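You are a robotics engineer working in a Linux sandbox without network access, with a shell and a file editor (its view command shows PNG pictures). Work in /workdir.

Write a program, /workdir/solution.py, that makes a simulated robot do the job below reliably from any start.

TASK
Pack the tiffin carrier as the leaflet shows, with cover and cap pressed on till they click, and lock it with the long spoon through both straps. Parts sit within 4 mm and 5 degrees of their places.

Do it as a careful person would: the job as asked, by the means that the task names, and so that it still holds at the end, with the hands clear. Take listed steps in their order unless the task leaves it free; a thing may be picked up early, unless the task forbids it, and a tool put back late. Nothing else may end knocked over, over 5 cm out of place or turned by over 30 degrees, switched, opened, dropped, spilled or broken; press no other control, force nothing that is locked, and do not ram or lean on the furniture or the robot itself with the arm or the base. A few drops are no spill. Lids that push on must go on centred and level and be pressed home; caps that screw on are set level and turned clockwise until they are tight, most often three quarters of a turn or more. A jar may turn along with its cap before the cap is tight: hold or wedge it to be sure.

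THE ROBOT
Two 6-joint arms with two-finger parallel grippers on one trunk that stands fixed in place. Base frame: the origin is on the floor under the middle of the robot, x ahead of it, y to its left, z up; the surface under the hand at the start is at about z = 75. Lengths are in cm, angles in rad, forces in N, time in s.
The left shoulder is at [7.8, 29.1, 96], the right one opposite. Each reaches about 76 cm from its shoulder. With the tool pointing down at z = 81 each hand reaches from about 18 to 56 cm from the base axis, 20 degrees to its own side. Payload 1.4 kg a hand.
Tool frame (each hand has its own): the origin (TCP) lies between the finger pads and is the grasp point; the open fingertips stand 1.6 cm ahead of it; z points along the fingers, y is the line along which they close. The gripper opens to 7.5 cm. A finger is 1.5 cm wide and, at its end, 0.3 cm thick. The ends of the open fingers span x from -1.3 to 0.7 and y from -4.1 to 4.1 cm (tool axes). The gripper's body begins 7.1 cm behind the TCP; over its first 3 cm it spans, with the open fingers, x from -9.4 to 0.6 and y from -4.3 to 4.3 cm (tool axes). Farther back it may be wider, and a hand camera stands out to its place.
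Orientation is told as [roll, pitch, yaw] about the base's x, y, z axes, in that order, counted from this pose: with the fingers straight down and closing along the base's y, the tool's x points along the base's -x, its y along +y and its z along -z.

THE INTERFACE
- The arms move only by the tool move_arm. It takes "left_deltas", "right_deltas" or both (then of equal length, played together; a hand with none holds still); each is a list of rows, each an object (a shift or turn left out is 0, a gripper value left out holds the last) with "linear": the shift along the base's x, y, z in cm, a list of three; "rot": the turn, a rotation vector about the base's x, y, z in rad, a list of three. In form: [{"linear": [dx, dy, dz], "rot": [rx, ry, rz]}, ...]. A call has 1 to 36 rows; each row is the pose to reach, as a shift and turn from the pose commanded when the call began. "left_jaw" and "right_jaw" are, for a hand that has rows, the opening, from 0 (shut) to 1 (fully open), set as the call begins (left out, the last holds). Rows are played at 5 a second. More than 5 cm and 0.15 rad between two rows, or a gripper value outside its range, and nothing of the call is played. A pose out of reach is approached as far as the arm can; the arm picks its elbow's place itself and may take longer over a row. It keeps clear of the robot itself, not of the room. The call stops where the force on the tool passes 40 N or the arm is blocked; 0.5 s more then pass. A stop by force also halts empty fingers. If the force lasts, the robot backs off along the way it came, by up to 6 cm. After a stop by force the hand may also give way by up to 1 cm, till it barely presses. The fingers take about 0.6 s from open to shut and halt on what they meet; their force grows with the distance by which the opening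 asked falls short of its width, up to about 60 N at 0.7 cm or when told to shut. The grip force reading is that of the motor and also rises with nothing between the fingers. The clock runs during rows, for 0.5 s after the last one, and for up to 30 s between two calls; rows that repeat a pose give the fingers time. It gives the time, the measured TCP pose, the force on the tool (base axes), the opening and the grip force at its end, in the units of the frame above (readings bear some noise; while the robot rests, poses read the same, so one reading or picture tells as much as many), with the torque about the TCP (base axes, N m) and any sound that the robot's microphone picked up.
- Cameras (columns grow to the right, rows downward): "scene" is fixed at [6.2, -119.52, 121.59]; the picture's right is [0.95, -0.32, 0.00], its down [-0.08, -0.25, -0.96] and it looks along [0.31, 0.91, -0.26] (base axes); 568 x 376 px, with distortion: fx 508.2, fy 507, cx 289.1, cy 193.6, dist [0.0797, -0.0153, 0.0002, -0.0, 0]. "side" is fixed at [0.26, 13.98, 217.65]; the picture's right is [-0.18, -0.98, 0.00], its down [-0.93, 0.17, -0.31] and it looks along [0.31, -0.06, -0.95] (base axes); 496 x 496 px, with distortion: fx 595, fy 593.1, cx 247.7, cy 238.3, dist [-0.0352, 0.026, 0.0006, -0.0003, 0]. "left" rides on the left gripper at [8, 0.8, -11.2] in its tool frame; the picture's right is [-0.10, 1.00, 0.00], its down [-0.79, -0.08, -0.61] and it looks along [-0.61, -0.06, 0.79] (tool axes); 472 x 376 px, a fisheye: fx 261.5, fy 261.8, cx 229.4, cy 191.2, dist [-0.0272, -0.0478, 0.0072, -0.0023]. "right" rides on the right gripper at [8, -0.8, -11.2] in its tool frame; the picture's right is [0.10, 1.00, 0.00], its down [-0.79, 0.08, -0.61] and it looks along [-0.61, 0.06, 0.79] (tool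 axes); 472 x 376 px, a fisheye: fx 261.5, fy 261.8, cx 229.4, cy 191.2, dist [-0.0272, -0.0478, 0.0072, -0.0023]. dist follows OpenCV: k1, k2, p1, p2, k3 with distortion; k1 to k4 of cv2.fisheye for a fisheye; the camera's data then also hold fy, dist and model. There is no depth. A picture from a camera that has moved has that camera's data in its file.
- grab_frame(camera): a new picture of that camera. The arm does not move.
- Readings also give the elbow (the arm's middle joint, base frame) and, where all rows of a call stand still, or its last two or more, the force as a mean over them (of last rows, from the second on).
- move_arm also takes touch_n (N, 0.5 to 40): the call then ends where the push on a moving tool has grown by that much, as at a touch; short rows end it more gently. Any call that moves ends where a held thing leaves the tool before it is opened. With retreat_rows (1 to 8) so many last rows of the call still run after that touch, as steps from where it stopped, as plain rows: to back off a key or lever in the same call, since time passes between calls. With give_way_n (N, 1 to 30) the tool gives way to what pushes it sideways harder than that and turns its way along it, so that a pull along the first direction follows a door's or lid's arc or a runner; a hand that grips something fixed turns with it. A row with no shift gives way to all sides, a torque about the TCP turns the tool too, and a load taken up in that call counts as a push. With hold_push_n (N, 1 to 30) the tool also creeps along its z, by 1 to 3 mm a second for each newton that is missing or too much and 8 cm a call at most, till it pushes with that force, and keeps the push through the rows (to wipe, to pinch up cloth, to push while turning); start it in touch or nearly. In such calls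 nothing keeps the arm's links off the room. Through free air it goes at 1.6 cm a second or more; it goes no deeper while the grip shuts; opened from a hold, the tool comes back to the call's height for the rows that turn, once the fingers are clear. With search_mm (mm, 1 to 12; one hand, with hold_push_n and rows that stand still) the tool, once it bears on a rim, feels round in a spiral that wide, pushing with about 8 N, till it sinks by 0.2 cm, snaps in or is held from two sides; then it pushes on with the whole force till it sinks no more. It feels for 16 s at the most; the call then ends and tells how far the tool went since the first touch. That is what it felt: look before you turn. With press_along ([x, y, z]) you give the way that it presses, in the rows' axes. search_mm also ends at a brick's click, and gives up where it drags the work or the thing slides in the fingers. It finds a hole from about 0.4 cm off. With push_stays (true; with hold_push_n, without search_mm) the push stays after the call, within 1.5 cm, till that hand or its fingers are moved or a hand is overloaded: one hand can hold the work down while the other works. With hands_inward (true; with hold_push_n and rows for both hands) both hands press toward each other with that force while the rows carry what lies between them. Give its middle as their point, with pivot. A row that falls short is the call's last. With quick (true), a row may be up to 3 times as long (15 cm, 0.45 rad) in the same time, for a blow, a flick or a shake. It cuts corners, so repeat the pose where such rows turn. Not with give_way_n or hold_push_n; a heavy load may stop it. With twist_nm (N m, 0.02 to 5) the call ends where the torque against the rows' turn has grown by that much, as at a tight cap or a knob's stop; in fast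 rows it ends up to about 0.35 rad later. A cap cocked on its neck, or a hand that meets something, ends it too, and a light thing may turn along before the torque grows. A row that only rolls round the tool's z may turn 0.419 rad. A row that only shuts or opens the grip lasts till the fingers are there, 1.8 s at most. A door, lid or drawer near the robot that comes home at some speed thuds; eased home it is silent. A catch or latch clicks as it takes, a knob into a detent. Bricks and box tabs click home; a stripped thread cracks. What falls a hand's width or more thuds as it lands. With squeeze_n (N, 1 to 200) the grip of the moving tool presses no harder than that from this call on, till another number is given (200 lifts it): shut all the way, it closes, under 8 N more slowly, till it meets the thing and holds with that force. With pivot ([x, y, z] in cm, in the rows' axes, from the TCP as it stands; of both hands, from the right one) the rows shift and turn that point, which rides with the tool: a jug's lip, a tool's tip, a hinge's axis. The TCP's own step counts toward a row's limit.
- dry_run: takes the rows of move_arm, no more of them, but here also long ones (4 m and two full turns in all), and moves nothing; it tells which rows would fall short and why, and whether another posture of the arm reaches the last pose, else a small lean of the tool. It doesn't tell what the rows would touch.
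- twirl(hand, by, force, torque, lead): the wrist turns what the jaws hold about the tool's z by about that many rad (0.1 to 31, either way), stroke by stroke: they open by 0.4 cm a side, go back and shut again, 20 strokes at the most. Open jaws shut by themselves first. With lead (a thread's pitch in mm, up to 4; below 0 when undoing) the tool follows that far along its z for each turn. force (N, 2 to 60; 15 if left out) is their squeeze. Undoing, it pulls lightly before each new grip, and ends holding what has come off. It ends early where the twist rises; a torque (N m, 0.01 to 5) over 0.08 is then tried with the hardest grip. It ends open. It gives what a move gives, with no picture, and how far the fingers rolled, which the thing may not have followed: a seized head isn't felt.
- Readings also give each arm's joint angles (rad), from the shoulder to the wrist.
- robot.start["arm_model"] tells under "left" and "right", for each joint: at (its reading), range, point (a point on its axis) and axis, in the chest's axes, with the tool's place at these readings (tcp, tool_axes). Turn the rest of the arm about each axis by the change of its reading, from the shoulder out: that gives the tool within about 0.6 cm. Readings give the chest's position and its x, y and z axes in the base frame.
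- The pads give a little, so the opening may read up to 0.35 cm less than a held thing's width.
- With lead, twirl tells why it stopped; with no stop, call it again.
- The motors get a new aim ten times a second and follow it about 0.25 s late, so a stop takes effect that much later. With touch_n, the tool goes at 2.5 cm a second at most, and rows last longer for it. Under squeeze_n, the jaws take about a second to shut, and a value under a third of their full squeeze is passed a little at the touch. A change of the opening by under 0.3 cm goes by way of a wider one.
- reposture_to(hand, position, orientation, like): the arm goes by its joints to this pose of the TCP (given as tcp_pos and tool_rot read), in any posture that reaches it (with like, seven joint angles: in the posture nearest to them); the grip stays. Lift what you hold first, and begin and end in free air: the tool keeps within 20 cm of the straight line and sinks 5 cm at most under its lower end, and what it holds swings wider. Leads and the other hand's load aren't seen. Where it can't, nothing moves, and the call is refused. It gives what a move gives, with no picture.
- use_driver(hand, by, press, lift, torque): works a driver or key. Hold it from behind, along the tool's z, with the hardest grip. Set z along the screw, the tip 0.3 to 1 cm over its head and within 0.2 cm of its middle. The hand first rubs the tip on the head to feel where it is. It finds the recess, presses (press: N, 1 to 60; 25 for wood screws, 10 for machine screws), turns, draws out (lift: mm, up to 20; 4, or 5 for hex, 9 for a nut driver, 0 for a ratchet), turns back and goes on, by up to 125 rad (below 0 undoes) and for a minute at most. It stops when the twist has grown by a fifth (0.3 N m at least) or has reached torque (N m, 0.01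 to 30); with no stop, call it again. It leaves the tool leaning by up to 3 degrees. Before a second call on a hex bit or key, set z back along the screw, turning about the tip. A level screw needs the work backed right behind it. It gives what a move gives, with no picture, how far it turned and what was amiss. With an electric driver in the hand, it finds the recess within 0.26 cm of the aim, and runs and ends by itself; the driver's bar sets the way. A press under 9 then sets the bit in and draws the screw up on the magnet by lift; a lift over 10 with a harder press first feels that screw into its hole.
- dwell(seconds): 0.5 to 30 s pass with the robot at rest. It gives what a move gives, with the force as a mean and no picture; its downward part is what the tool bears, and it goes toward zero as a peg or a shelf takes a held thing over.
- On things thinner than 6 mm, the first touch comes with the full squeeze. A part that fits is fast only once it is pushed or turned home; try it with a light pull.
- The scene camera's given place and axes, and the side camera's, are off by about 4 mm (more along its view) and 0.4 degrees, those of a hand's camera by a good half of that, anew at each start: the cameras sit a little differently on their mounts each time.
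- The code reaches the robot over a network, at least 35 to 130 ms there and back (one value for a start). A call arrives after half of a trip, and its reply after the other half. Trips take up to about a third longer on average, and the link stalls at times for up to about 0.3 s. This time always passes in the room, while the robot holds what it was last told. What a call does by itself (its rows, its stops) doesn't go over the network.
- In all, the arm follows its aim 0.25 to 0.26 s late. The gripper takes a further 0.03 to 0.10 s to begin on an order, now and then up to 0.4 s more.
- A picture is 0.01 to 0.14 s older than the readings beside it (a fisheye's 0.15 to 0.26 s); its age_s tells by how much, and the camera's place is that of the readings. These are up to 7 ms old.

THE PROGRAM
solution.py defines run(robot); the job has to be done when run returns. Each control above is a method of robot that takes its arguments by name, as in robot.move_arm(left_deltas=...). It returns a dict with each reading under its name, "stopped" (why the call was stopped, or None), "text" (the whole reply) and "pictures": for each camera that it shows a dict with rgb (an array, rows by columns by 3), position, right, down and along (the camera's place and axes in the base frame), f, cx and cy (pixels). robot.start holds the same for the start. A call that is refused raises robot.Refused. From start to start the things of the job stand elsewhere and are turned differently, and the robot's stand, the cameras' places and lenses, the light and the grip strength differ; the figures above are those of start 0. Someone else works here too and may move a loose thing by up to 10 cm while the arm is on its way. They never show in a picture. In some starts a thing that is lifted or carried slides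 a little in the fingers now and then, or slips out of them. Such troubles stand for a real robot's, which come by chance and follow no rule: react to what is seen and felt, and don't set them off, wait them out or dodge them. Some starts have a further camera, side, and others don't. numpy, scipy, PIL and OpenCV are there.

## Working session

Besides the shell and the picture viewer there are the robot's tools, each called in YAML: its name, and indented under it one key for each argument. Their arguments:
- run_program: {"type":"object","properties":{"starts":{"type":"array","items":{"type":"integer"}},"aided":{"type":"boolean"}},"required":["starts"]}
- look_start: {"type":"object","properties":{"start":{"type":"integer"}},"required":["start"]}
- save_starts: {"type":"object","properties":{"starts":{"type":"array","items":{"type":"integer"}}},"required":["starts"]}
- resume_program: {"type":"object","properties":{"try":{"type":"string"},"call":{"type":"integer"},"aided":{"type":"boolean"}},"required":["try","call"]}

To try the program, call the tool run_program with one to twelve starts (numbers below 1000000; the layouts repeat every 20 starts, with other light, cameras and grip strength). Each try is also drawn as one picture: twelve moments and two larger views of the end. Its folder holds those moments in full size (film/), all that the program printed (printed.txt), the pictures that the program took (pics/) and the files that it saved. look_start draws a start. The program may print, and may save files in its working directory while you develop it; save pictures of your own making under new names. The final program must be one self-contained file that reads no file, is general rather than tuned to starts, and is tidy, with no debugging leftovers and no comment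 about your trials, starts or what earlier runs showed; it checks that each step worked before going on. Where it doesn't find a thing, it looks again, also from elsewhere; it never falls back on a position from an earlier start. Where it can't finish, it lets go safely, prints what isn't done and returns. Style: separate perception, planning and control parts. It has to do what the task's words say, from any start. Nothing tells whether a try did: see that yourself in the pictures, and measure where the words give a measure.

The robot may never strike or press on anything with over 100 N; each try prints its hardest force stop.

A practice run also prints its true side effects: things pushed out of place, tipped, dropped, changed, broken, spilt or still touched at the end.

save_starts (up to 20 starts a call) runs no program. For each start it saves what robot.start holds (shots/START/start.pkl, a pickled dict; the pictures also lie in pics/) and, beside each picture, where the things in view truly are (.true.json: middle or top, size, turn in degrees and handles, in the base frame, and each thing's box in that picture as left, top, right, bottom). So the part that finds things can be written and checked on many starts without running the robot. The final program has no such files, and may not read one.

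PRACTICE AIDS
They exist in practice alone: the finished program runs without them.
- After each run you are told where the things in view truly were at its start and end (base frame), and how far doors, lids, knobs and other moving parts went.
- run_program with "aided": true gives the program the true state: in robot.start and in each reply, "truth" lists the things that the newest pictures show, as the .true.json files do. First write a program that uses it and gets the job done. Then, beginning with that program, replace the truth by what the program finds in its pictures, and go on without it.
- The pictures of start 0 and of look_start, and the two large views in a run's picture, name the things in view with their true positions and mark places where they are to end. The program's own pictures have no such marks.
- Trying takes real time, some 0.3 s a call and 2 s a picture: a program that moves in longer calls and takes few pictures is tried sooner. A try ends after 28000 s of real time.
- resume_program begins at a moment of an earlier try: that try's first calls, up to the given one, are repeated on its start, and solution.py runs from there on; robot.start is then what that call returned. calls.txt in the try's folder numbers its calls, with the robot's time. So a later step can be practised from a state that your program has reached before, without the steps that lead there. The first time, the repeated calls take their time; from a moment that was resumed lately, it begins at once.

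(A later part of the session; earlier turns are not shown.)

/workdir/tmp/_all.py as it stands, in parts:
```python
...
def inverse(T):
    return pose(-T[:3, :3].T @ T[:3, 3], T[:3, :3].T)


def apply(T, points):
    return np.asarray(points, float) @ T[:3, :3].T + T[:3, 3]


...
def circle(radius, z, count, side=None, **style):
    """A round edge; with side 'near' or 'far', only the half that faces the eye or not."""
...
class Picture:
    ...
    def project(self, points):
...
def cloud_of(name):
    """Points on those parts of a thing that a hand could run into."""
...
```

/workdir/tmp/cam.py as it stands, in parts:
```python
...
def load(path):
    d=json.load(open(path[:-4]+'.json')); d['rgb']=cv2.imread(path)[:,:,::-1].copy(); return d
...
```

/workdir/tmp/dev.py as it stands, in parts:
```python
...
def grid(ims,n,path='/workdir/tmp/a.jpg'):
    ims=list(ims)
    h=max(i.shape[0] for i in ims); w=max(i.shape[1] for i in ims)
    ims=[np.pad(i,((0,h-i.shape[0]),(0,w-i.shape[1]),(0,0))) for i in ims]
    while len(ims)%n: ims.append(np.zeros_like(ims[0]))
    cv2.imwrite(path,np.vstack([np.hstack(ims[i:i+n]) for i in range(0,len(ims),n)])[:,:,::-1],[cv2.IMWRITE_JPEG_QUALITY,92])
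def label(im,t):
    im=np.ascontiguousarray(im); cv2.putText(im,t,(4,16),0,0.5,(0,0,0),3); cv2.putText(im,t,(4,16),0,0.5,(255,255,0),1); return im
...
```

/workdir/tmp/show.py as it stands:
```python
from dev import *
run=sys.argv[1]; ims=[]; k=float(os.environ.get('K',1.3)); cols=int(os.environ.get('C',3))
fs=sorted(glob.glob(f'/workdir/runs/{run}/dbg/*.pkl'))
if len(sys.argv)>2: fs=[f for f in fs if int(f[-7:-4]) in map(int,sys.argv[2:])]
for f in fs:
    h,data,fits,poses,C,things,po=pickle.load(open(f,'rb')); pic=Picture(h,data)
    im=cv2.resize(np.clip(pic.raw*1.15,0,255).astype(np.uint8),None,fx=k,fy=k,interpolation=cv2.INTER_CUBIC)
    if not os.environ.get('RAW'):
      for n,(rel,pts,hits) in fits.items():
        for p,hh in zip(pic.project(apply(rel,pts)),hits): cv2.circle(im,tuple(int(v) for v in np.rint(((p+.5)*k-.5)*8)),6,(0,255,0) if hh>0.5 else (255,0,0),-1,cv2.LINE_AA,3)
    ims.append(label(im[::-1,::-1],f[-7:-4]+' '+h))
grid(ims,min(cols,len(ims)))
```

run_program:
  starts: [23,21]
  aided: true

```text
start 23: the program ran to its end; ended at 194 s after 81 calls; force stops 0; side effects: none; picture: runs/013_start23/film.png
truly, at the start (base frame, cm): carrier frame middle [42.2, 3.1, 82.6], turned -89.0 degrees; dal tin middle [40.1, 19.0, 77.8], turned 94.0 degrees; rice tin middle [31.3, -12.8, 77.8], turned -74.0 degrees; bread tin middle [30.1, 39.0, 77.8], turned -90.0 degrees; pickle pot middle [24.7, 28.9, 77.1], turned -159.0 degrees; carrier lid middle [31.3, -33.6, 77.8], turned 30.0 degrees; locking spoon middle [46.2, -21.3, 76.9], turned -84.0 degrees; dal cover middle [40.9, 33.3, 76.5], turned 178.0 degrees; pot cap middle [29.3, 3.8, 75.5], turned 52.0 degrees; second tiffin board middle [40.5, -24.0, 76.0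], turned -84.0 degrees; first tiffin board middle [35.8, 31.0, 75.4], turned -90.0 degrees; tumbler middle [53.0, 19.5, 79.6], turned -90.0 degrees; teaspoon middle [49.5, 33.0, 75.7], turned -84.0 degrees; leaflet middle [66.0, -21.5, 88.3], turned -90.0 degrees; toothpick holder middle [27.8, -46.1, 76.4], turned -46.0 degrees; mug middle [66.5, 17.5, 79.7], turned 110.0 degrees
truly, at the end (base frame, cm): carrier frame middle [38.2, -0.8, 82.6], turned 178.0 degrees; dal tin middle [38.3, -0.7, 77.4], turned -3.0 degrees; rice tin middle [31.3, -12.8, 77.8], turned -74.0 degrees; bread tin middle [30.1, 39.0, 77.8], turned -90.0 degrees; pickle pot middle [24.7, 28.9, 77.1], turned -159.0 degrees; carrier lid middle [31.3, -33.6, 77.8], turned 30.0 degrees; locking spoon middle [46.2, -21.3, 76.9], turned -84.0 degrees; dal cover middle [40.9, 33.3, 76.5], turned 178.0 degrees; pot cap middle [29.3, 3.8, 75.5], turned 52.0 degrees; tumbler middle [53.0, 19.5, 79.6], turned -90.0 degrees; bread crumb middle [59.8, 4.7, 75.2], turned 60.0 degrees; bread crumb middle [61.0, 5.0, 75.2], turned -90.0 degrees; bread crumb middle [61.4, 3.7, 75.2], turned -40.0 degrees; bread crumb middle [61.7, 6.1, 75.2], turned 10.0 degrees; first tiffin board middle [35.8, 31.0, 75.4], turned -90.0 degrees; mug middle [66.5, 17.5, 79.7], turned 110.0 degrees
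[ck 21]
frame 2.783433401707649 2.486130474080215 left [38.76 -1.08 75.  ] 0.0
  pick frame [ 0.04  0.01  0.18 -0.    0.   -0.  ]
  opening 0.29
  held 0.8704725326696113 [ 0.01 -0.03 -0.12 -0.    0.   -0.01]
  set 0.9155764566565838
[ck 43]
right 1.0588788878917694
  pick dal [-0.04  0.08  0.04 -0.   -0.01  0.  ]
  opening 0.35
  held 0.7663416903689355 [-0.24  0.01 -0.06 -0.   -0.02 -0.05]
[ck 54]
   above [-0.11  0.47 16.01  2.1   1.05  0.87] [0.07 0.06 0.06 0.58 0.59 0.75] [-0.5  0.9 -1.8]
   gate [ 0.47  0.39 13.2   2.87 -0.83 -0.27] [0.06 0.05 0.05 0.57 0.57 0.72] [ 1.1 -0.4 -2.2]
   trimmed [-0.07 -0.02 12.86  1.18  0.62 -0.43] [0.07 0.07 0.06 0.59 0.59 0.73] [-0.5 -2.6 -2.6]
   gate [-0.01 -0.1  12.8   1.29  0.83 -0.29] [0.05 0.05 0.05 0.56 0.56 0.7 ] [-0.5 -2.6 -2.6]
   trimmed [-0.03  0.11 12.8   1.28  0.27  0.09] [0.06 0.06 0.05 0.57 0.56 0.7 ] [-0.6 -0.2 -2.8]
   at 10.9 [ 0.14 -0.2  11.34 -0.67 -0.49  0.3 ] [0.05 0.05 0.05 0.56 0.55 0.69] [ 0.3 -0.4 -1.4]
   at 7.9 [-0.05 -0.12  7.88 -1.   -0.43  0.47] [0.04 0.04 0.05 0.55 0.55 0.68] [ 0.9 -0.3 -1.6]
   at 4.9 [-0.1  -0.08  5.14 -0.4  -0.24 -0.57] [0.04 0.04 0.05 0.55 0.55 0.68] [ 0.3  0.1 -1.9]
   at 1.9 [-0.13  0.02  1.89  0.3   0.62  0.14] [0.05 0.05 0.05 0.56 0.55 0.68] [ 1.6  0.1 -2.6]
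   at 0.6 [ 0.07 -0.01  0.82  0.14  0.07 -0.18] [0.04 0.04 0.05 0.55 0.55 0.68] [ 0.   0.2 -1.9]
   down [ 0.07  0.07 -0.08  0.23 -0.1   0.11] [0.05 0.05 0.05 0.56 0.55 0.68] [0.  0.9 0.7]
   released [ 0.17  0.18  0.03  1.91  0.19 -2.9 ] [0.08 0.06 0.1  2.22 2.04 1.2 ] [-0.1  1.1 -0.6]
[ck 81]

start 21: the program ran to its end; ended at 190 s after 81 calls; force stops 0; side effects: none; picture: runs/013_start21/film.png
truly, at the start (base frame, cm): carrier frame middle [44.0, -6.3, 82.6], turned 14.0 degrees; dal tin middle [40.1, 13.0, 77.8], turned -90.0 degrees; rice tin middle [36.5, -22.6, 77.8], turned 155.0 degrees; bread tin middle [37.9, 31.3, 77.8], turned 144.0 degrees; pickle pot middle [51.1, 27.9, 77.1], turned -116.0 degrees; carrier lid middle [38.9, -42.0, 77.8], turned -24.0 degrees; locking spoon middle [52.9, -31.0, 76.9], turned -87.0 degrees; dal cover middle [52.3, 12.5, 76.5], turned -90.0 degrees; pot cap middle [50.1, 37.7, 76.1], turned -169.0 degrees; first tiffin board middle [45.8, 21.0, 75.4], turned -90.0 degrees; second tiffin board middle [47.0, -33.2, 76.0], turned -87.0 degrees; teaspoon middle [59.5, 23.0, 75.7], turned -84.0 degrees; tumbler middle [63.0, 9.5, 79.6], turned -90.0 degrees
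truly, at the end (base frame, cm): carrier frame middle [36.3, -1.8, 82.6], turned -3.0 degrees; dal tin middle [36.4, -1.9, 77.4], turned -3.0 degrees; rice tin middle [36.5, -22.6, 77.8], turned 155.0 degrees; bread tin middle [37.9, 31.3, 77.8], turned 144.0 degrees; pickle pot middle [51.1, 27.9, 77.1], turned -116.0 degrees; carrier lid middle [38.9, -42.0, 77.8], turned -24.0 degrees; locking spoon middle [52.9, -31.0, 76.9], turned -87.0 degrees; dal cover middle [52.3, 12.5, 76.5], turned -90.0 degrees; pot cap middle [50.1, 37.7, 76.1], turned -169.0 degrees; first tiffin board middle [45.8, 21.0, 75.4], turned -90.0 degrees; holder cap middle [35.4, -58.4, 76.4], turned -49.0 degrees; toothpick holder middle [37.8, -56.1, 76.4], turned -46.0 degrees; tumbler middle [63.0, 9.5, 79.6], turned -90.0 degrees; teaspoon middle [59.5, 23.0, 75.7], turned -84.0 degrees; second tiffin board middle [47.0, -33.2, 76.0], turned -87.0 degrees; curry plate middle [39.6, -71.7, 76.4], turned -50.0 degrees
[ck 21]
frame 5.8450648664762355 3.0329610358521184 right [36.98 -1.7  75.  ] 0.0
  pick frame [-0.03  0.02  0.06  0.    0.    0.  ]
  opening 0.29
  held 0.8693485288985819 [-0.15  0.01 -0.01  0.    0.    0.01]
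  set 0.8393818408506577
[ck 36]
left 1.146567195976017
  pick dal [-0.07  0.22 -0.15 -0.01  0.    0.01]
  opening 0.34
  held 0.6989354036304675 [ 0.41 -0.19  0.07  0.    0.01 -0.05]
[ck 48]
   above [ 0.78 -0.46 15.53 -1.72 -3.14 -0.84] [0.05 0.05 0.04 0.43 0.44 0.66] [-1.1  1.3 -2.1]
   gate [ 0.32 -0.27 12.58 -1.19 -2.24 -0.69] [0.04 0.04 0.04 0.37 0.38 0.55] [ 0.8 -0.9 -1.2]
   trimmed [ 0.16 -0.03 13.09  1.11 -0.81 -0.9 ] [0.06 0.06 0.06 0.4  0.4  0.56] [ 0.2  0.  -2.1]
   gate [ 0.11  0.   13.12  0.93 -0.94 -0.77] [0.04 0.04 0.03 0.33 0.33 0.48] [ 0.2  0.  -2.1]
   trimmed [-0.01  0.02 12.87  0.61 -0.64 -0.5 ] [0.05 0.06 0.06 0.36 0.36 0.5 ] [ 0.   1.2 -2.7]
   at 10.9 [-0.22  0.23 11.3   1.    0.74  1.07] [0.03 0.03 0.03 0.3  0.31 0.44] [-0.1  0.9  0.4]
   at 7.9 [-0.01  0.18  8.13  0.69  0.85 -0.  ] [0.03 0.03 0.03 0.28 0.28 0.41] [ 0.7 -0.6 -1.1]
   at 4.9 [ 0.06  0.14  4.89  0.17 -0.03 -0.69] [0.03 0.02 0.03 0.27 0.27 0.39] [-0.6 -1.4 -1.1]
   at 1.9 [ 0.05  0.05  2.01  0.43 -0.43 -0.4 ] [0.04 0.03 0.03 0.26 0.26 0.38] [-0.1 -0.4 -1.6]
   at 0.6 [ 0.16 -0.03  0.56 -0.35 -0.64  0.02] [0.03 0.02 0.02 0.25 0.25 0.36] [ 0.2  0.1 -2.3]
   down [-0.12  0.18 -0.02  0.44  0.43  0.09] [0.04 0.04 0.04 0.27 0.26 0.37] [-1.1  0.9  1.8]
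   released [-0.23  0.09  0.06 -1.68  2.76 -1.74] [0.08 0.07 0.1  2.49 2.49 1.53] [ 0.2  0.4 -0.9]
[ck 81]
```

```bash
cd /workdir/tmp && export OMP_NUM_THREADS=1 OPENBLAS_NUM_THREADS=1 && sed -n '12,200p' ../runs/013_start23/calls.log | cut -c1-170 | tail -42; K=1.25 python3 show.py 013_start23 33 47 54 57 64 67 75 77 81; ls ../runs/013_start23/dbg
```

```text
40 move_arm left 13 {} [32.32, -1.6, 89.15] [-0.8, 0.3, 0.3] 0.29  
41 move_arm left 4 {'left_jaw': 0.17333333333333334} [32.66, -2.05, 89.21] [-0.8, 0.5, -0.3] 1.28  
42 move_arm left 12 {} [32.8, -2.2, 96.21] [-0.1, 0.5, -0.4] 1.28  
43 look left  frame 0.92/0.79/247/3 board1 0.95/0.75/57/2 lid 0.64/1.00/33/2 cap 0.91/0.94/21/2 rice 0.82/0.83/216/10 spoon 0.91/0.90/104/0
44 move_arm left 26 {} [23.94, 46.71, 103.64] [0.6, 0.4, 1.2] 1.28  
45 move_arm right 20 {'right_jaw': 0.30666666666666664} [47.88, -14.55, 98.03] [-0.8, -1.1, -1.0] 2.29  
46 move_arm right 20 {'right_jaw': 0.30666666666666664} [35.67, 20.45, 86.98] [-0.5, -1.6, -0.2] 2.29  
47 look right  dal 0.88/0.68/238/3 board2 0.91/0.95/49/3 bread 0.88/0.85/208/1 cover 0.86/0.78/79/18 pot 0.91/0.65/84/3
48 move_arm right 8 {} [35.2, 20.55, 83.22] [0.2, 0.3, 0.0] 2.29  
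49 look right  dal 0.80/0.73/214/3 board2 0.82/0.91/50/2 bread 0.88/0.85/148/1 cover 0.84/1.00/30/5 pot 0.94/1.00/85/1
50 move_arm right 8 {} [35.33, 20.37, 81.7] [-0.3, -0.3, 0.3] 2.29  
51 move_arm right 7 {} [35.23, 20.38, 80.76] [0.0, -0.4, -0.1] 2.29  
52 move_arm right 4 {'right_jaw': 0.0} [35.34, 20.43, 80.78] [-0.9, -0.7, 1.8] 0.35  
53 move_arm right 10 {} [34.71, 19.41, 81.37] [-0.4, 0.9, -2.7] 0.35  
54 look right  dal 0.77/0.71/182/4 board2 0.85/0.86/36/1 bread 0.81/0.85/131/2 pot 0.95/1.00/86/1
55 move_arm right 27 {} [36.9, 13.66, 97.41] [0.4, 1.3, -1.6] 0.35  
56 move_arm right 27 {} [39.0, 4.66, 96.21] [-0.5, 0.9, -1.8] 0.35  
57 look right  dal 0.76/0.01/185/1 frame 0.87/1.00/118/10 board1 0.95/0.87/39/3 rice 0.91/1.00/33/0 spoon 0.92/0.87/133/1
58 move_arm right 13 {} [39.46, 4.63, 93.5] [1.1, -0.4, -2.2] 0.35  
59 look right  dal 0.76/0.01/178/1 frame 0.88/1.00/128/13 board1 0.92/0.82/24/1 rice 0.91/1.00/37/0 spoon 0.85/0.80/72/1
60 move_arm right 6 {} [39.15, 4.23, 93.12] [-0.6, 0.4, -2.5] 0.35  
61 move_arm right 6 {} [39.11, 4.3, 93.08] [0.0, 0.0, -3.1] 0.35  
62 move_arm right 6 {} [39.07, 4.39, 93.23] [-0.2, -0.6, -3.2] 0.35  
63 move_arm right 6 {} [38.99, 4.25, 93.1] [-1.1, -0.3, -1.6] 0.35  
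64 move_arm right 6 {} [39.12, 4.38, 93.04] [-0.6, -0.3, -1.9] 0.35  
65 move_arm right 6 {} [38.98, 4.27, 93.06] [-0.5, -2.6, -2.6] 0.35  
66 look right  dal 0.74/0.01/177/0 frame 0.88/1.00/133/9 board1 0.91/0.84/21/1 rice 0.94/1.00/48/0 spoon 0.89/0.82/63/1
67 move_arm right 6 {} [38.91, 4.45, 93.06] [-0.6, -0.2, -2.8] 0.35  
68 move_arm right 10 {} [38.83, 4.45, 91.49] [0.3, -0.4, -1.4] 0.35  
69 look right  dal 0.75/0.01/157/1 frame 0.89/1.00/111/6 board1 0.88/0.80/21/1 board2 0.91/1.00/20/1 rice 0.94/1.00/49/0 spoon 0.87/0.80/58/0
70 move_arm right 14 {} [38.65, 4.57, 87.99] [0.9, -0.3, -1.6] 0.35  
71 look right  dal 0.76/0.01/113/0 frame 0.75/0.99/148/13 board1 0.91/0.81/22/0 board2 0.92/1.00/23/0 rice 0.93/1.00/58/1 spoon 0.81/0.74/24/1
72 move_arm right 12 {} [38.88, 4.38, 85.22] [0.3, 0.1, -1.9] 0.35  
73 look right  dal 0.76/0.01/112/1 frame 0.78/0.91/154/9 board1 0.92/1.00/22/0 board2 0.85/1.00/24/1 rice 0.95/1.00/63/2 spoon 0.92/1.00/49/4
74 move_arm right 13 {} [38.79, 4.55, 82.0] [1.6, 0.1, -2.6] 0.35  
75 look right  dal 0.71/0.01/122/0 frame 0.78/0.07/163/5 board2 0.92/1.00/25/1 rice 0.95/0.99/64/3 spoon 0.77/1.00/49/3
76 move_arm right 8 {} [39.01, 4.47, 80.92] [0.0, 0.2, -1.9] 0.35  
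77 look right  dal 0.71/0.01/115/0 frame 0.77/1.00/152/1 board2 0.86/1.00/25/1 rice 0.91/0.98/49/5 spoon 0.91/1.00/46/1
78 move_arm right 9 {} [38.81, 4.67, 80.04] [0.0, 0.9, 0.7] 0.35  
79 move_arm right 4 {'right_jaw': 0.17333333333333334} [38.9, 4.59, 80.12] [-0.4, 0.0, 0.6] 1.33  
80 move_arm right 23 {} [39.55, 4.3, 97.07] [-0.1, 1.1, -0.6] 1.33  
81 look right  dal 0.91/1.00/57/5 frame 0.77/1.00/141/7 board1 0.96/0.87/48/2 spoon 0.93/0.86/133/3
025.pkl
027.pkl
036.pkl
039.pkl
043.pkl
047.pkl
049.pkl
054.pkl
057.pkl
059.pkl
066.pkl
069.pkl
071.pkl
073.pkl
075.pkl
077.pkl
081.pkl
```

```bash
cd /workdir/tmp && export OMP_NUM_THREADS=1 OPENBLAS_NUM_THREADS=1 && K=1.3 python3 show.py 013_start23 27 36 49 54 57 66 69 77 81; sed -n 1,30p ../runs/013_start23/calls.log | cut -c1-170 | tail -18
```

```text
23 move_arm left 19 {'left_jaw': 0.30666666666666664} [43.75, 26.42, 98.32] [1.0, 0.0, 0.7] 2.32  
24 move_arm left 19 {'left_jaw': 0.30666666666666664} [41.73, -3.16, 95.1] [-1.1, 0.4, 0.1] 2.32  
25 look left  frame 0.85/0.93/278/3 board1 0.97/0.86/57/2 board2 0.84/1.00/25/1 dal 0.90/0.70/148/4 rice 0.76/1.00/56/4 spoon 0.97/0.91/125/5
26 move_arm left 8 {} [41.83, -3.18, 93.16] [1.4, -0.3, 0.6] 2.32  
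27 look left  frame 0.86/0.94/297/1 board1 0.96/0.87/57/1 board2 0.78/1.00/20/1 dal 0.91/0.72/141/3 rice 0.85/1.00/57/1 spoon 0.97/0.93/129/4
28 move_arm left 6 {} [41.62, -3.3, 92.98] [0.8, 0.2, -0.7] 2.32  
29 move_arm left 6 {} [41.7, -3.16, 93.32] [0.5, -0.5, -0.5] 2.32  
30 move_arm left 6 {} [41.69, -3.1, 93.68] [-0.6, 0.5, 0.5] 2.32  
31 move_arm left 6 {} [41.89, -3.2, 93.52] [0.5, -0.8, 0.4] 2.32  
32 move_arm left 15 {} [41.56, -3.35, 90.14] [-0.9, 1.2, 0.0] 2.32  
33 move_arm left 8 {} [41.96, -3.1, 89.03] [-0.5, 0.3, -0.6] 2.32  
34 move_arm left 4 {'left_jaw': 0.0} [41.93, -3.09, 89.03] [-2.8, 0.0, 1.6] 0.29  
35 move_arm left 8 {} [41.77, -3.1, 89.85] [0.5, 0.6, -4.6] 0.29  
36 look left  frame 0.87/0.97/259/2 board1 0.95/0.90/56/2 dal 0.89/0.76/142/2 rice 0.86/0.99/62/2 spoon 0.95/0.93/133/1
37 move_arm left 19 {} [36.54, -2.68, 90.56] [1.1, -0.1, -4.1] 0.29  
38 move_arm left 19 {} [32.29, -1.24, 90.41] [1.3, -0.4, -3.9] 0.29  
39 look left  frame 0.90/0.87/259/1 board1 0.96/0.86/56/4 cap 0.96/0.91/71/3 rice 0.85/0.73/155/7 spoon 0.94/0.93/104/1
40 move_arm left 13 {} [32.32, -1.6, 89.15] [-0.8, 0.3, 0.3] 0.29  
```

View /workdir/tmp/a.jpg

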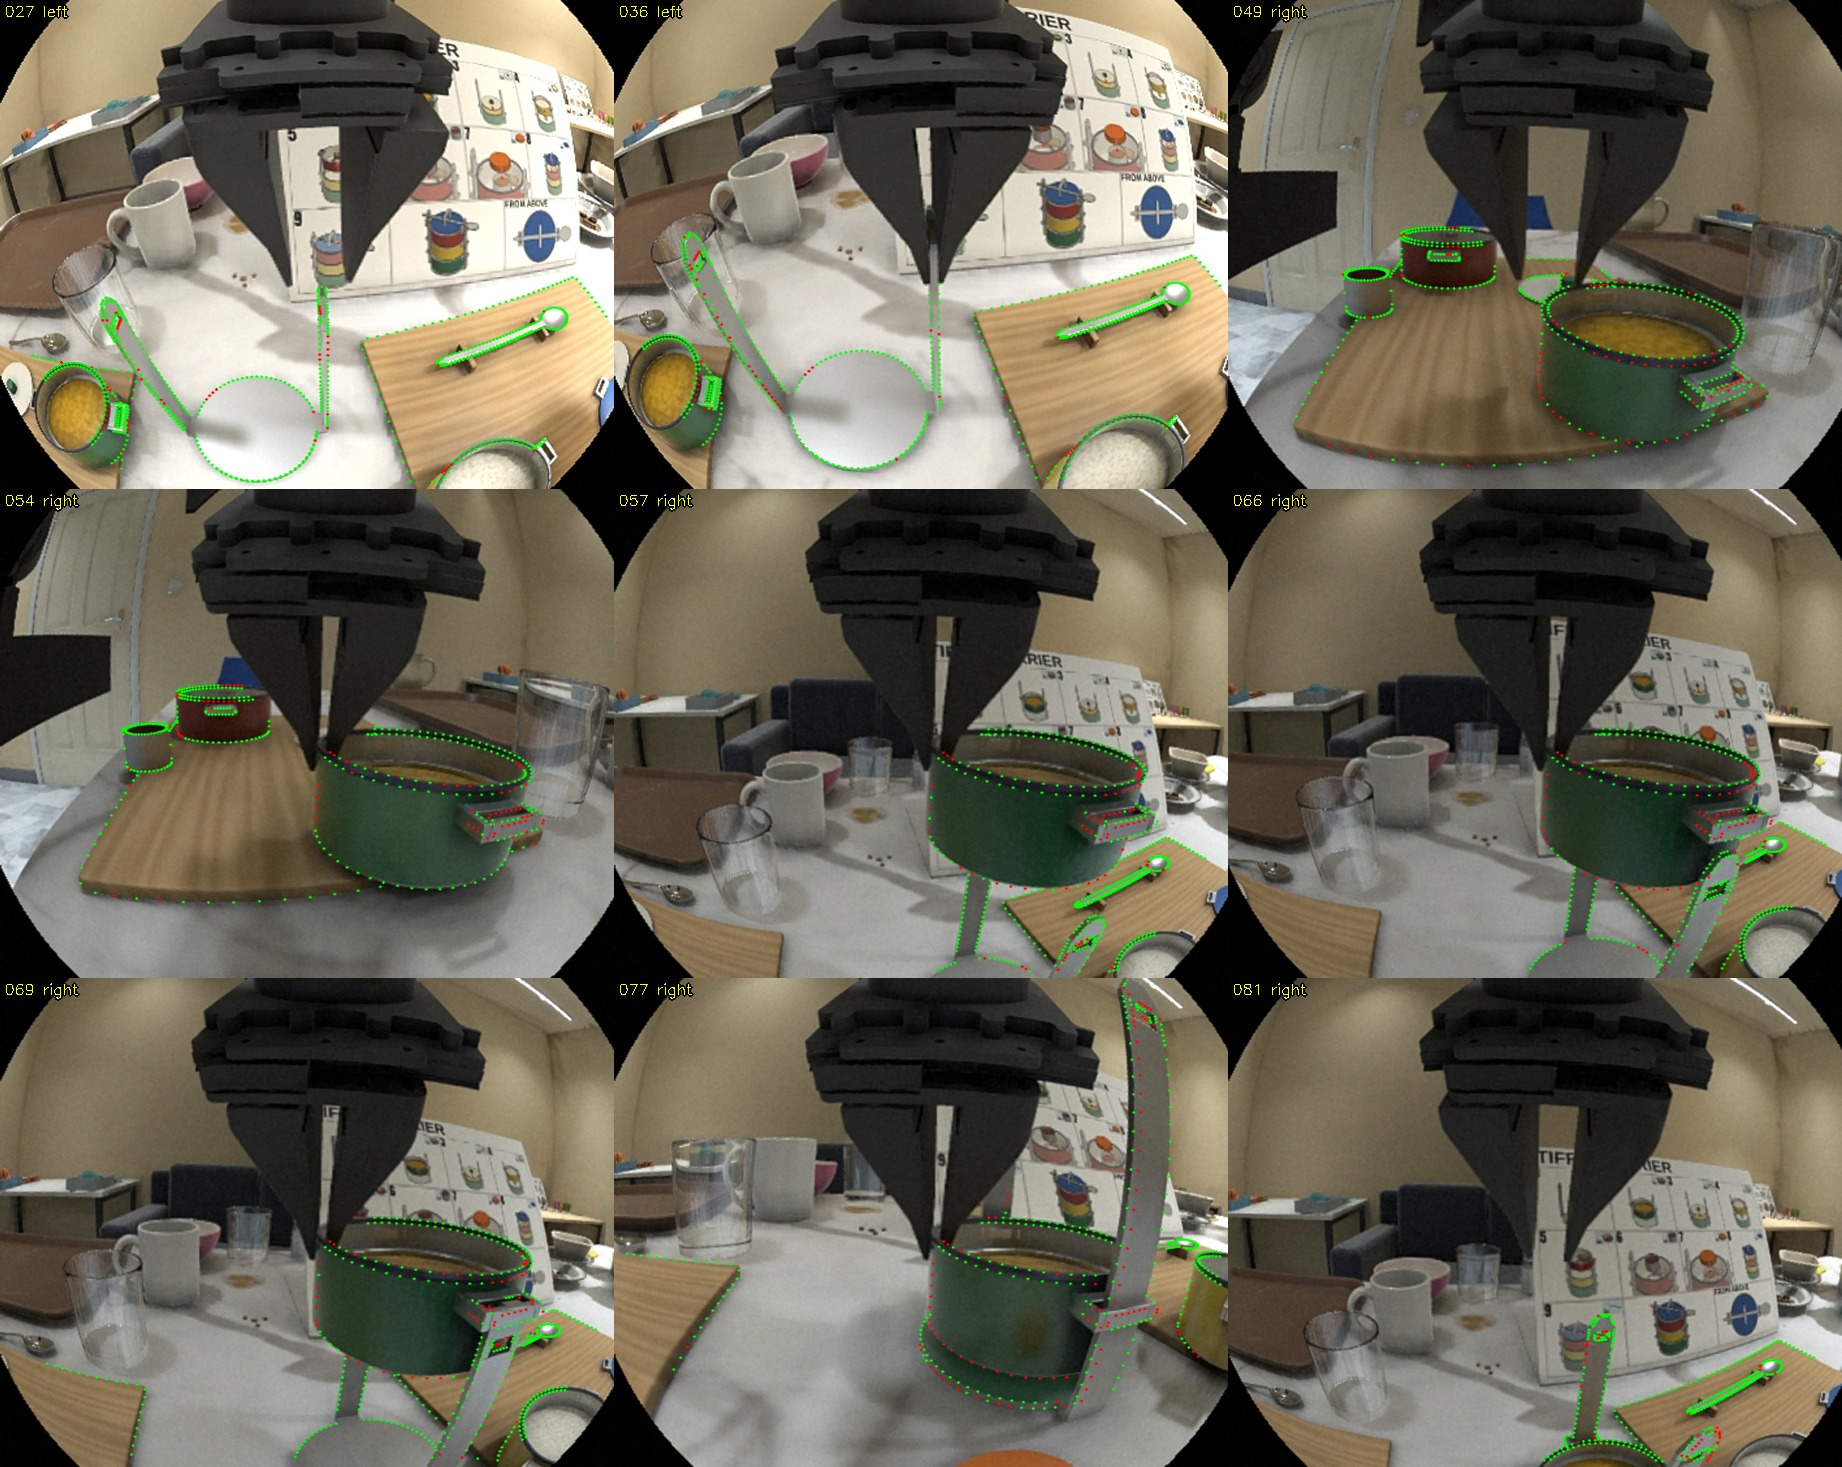

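```bash
cd /workdir/tmp && export OMP_NUM_THREADS=1 OPENBLAS_NUM_THREADS=1 && cat > zoom.py <<'E'
from dev import *
ims=[]; size=int(os.environ.get('S',620))
for a in sys.argv[1:]:
    run,n,name=a.split(':'); h,data,fits,poses,C,things,po=pickle.load(open(f'/workdir/runs/{run}/dbg/%03d.pkl'%int(n),'rb')); pic=Picture(h,data)
    names=name.split(','); px={m:pic.project(apply(fits[m][0],fits[m][1])) for m in names if m in fits}
    A=px[names[0]] if names[0] in px else pic.project(apply(inverse(C)@poses[names[0]],cloud_of(names[0])))
    c=(A.min(0)+A.max(0))/2; r=(A.max(0)-A.min(0)).max()/2*float(os.environ.get('Z',1))+8; k=size/2/r
    M=np.array([[-k,0,size/2+k*c[0]],[0,-k,size/2+k*c[1]]])
    im=cv2.warpAffine((np.clip(pic.raw/255*1.1,0,1)**0.8*255).astype(np.uint8),M,(size,size),flags=cv2.INTER_CUBIC)
    if not os.environ.get('RAW'):
      for m in px:
        for p,hh in zip(px[m]@M[:,:2].T+M[:,2],fits[m][2]): cv2.circle(im,tuple(int(v) for v in np.rint(p*8)),9,(0,255,0) if hh>0.5 else (255,0,0),-1,cv2.LINE_AA,3)
    ims.append(label(im,a))
grid(ims,min(len(ims),int(os.environ.get('C',3))))
E
ls ../runs/013_start21/dbg | tr '\n' ' '; S=900 C=2 python3 zoom.py 013_start23:54:dal 013_start21:48:dal
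```

```text
023.pkl 025.pkl 030.pkl 032.pkl 036.pkl 039.pkl 041.pkl 048.pkl 052.pkl 054.pkl 061.pkl 069.pkl 071.pkl 073.pkl 075.pkl 077.pkl 081.pkl 
```

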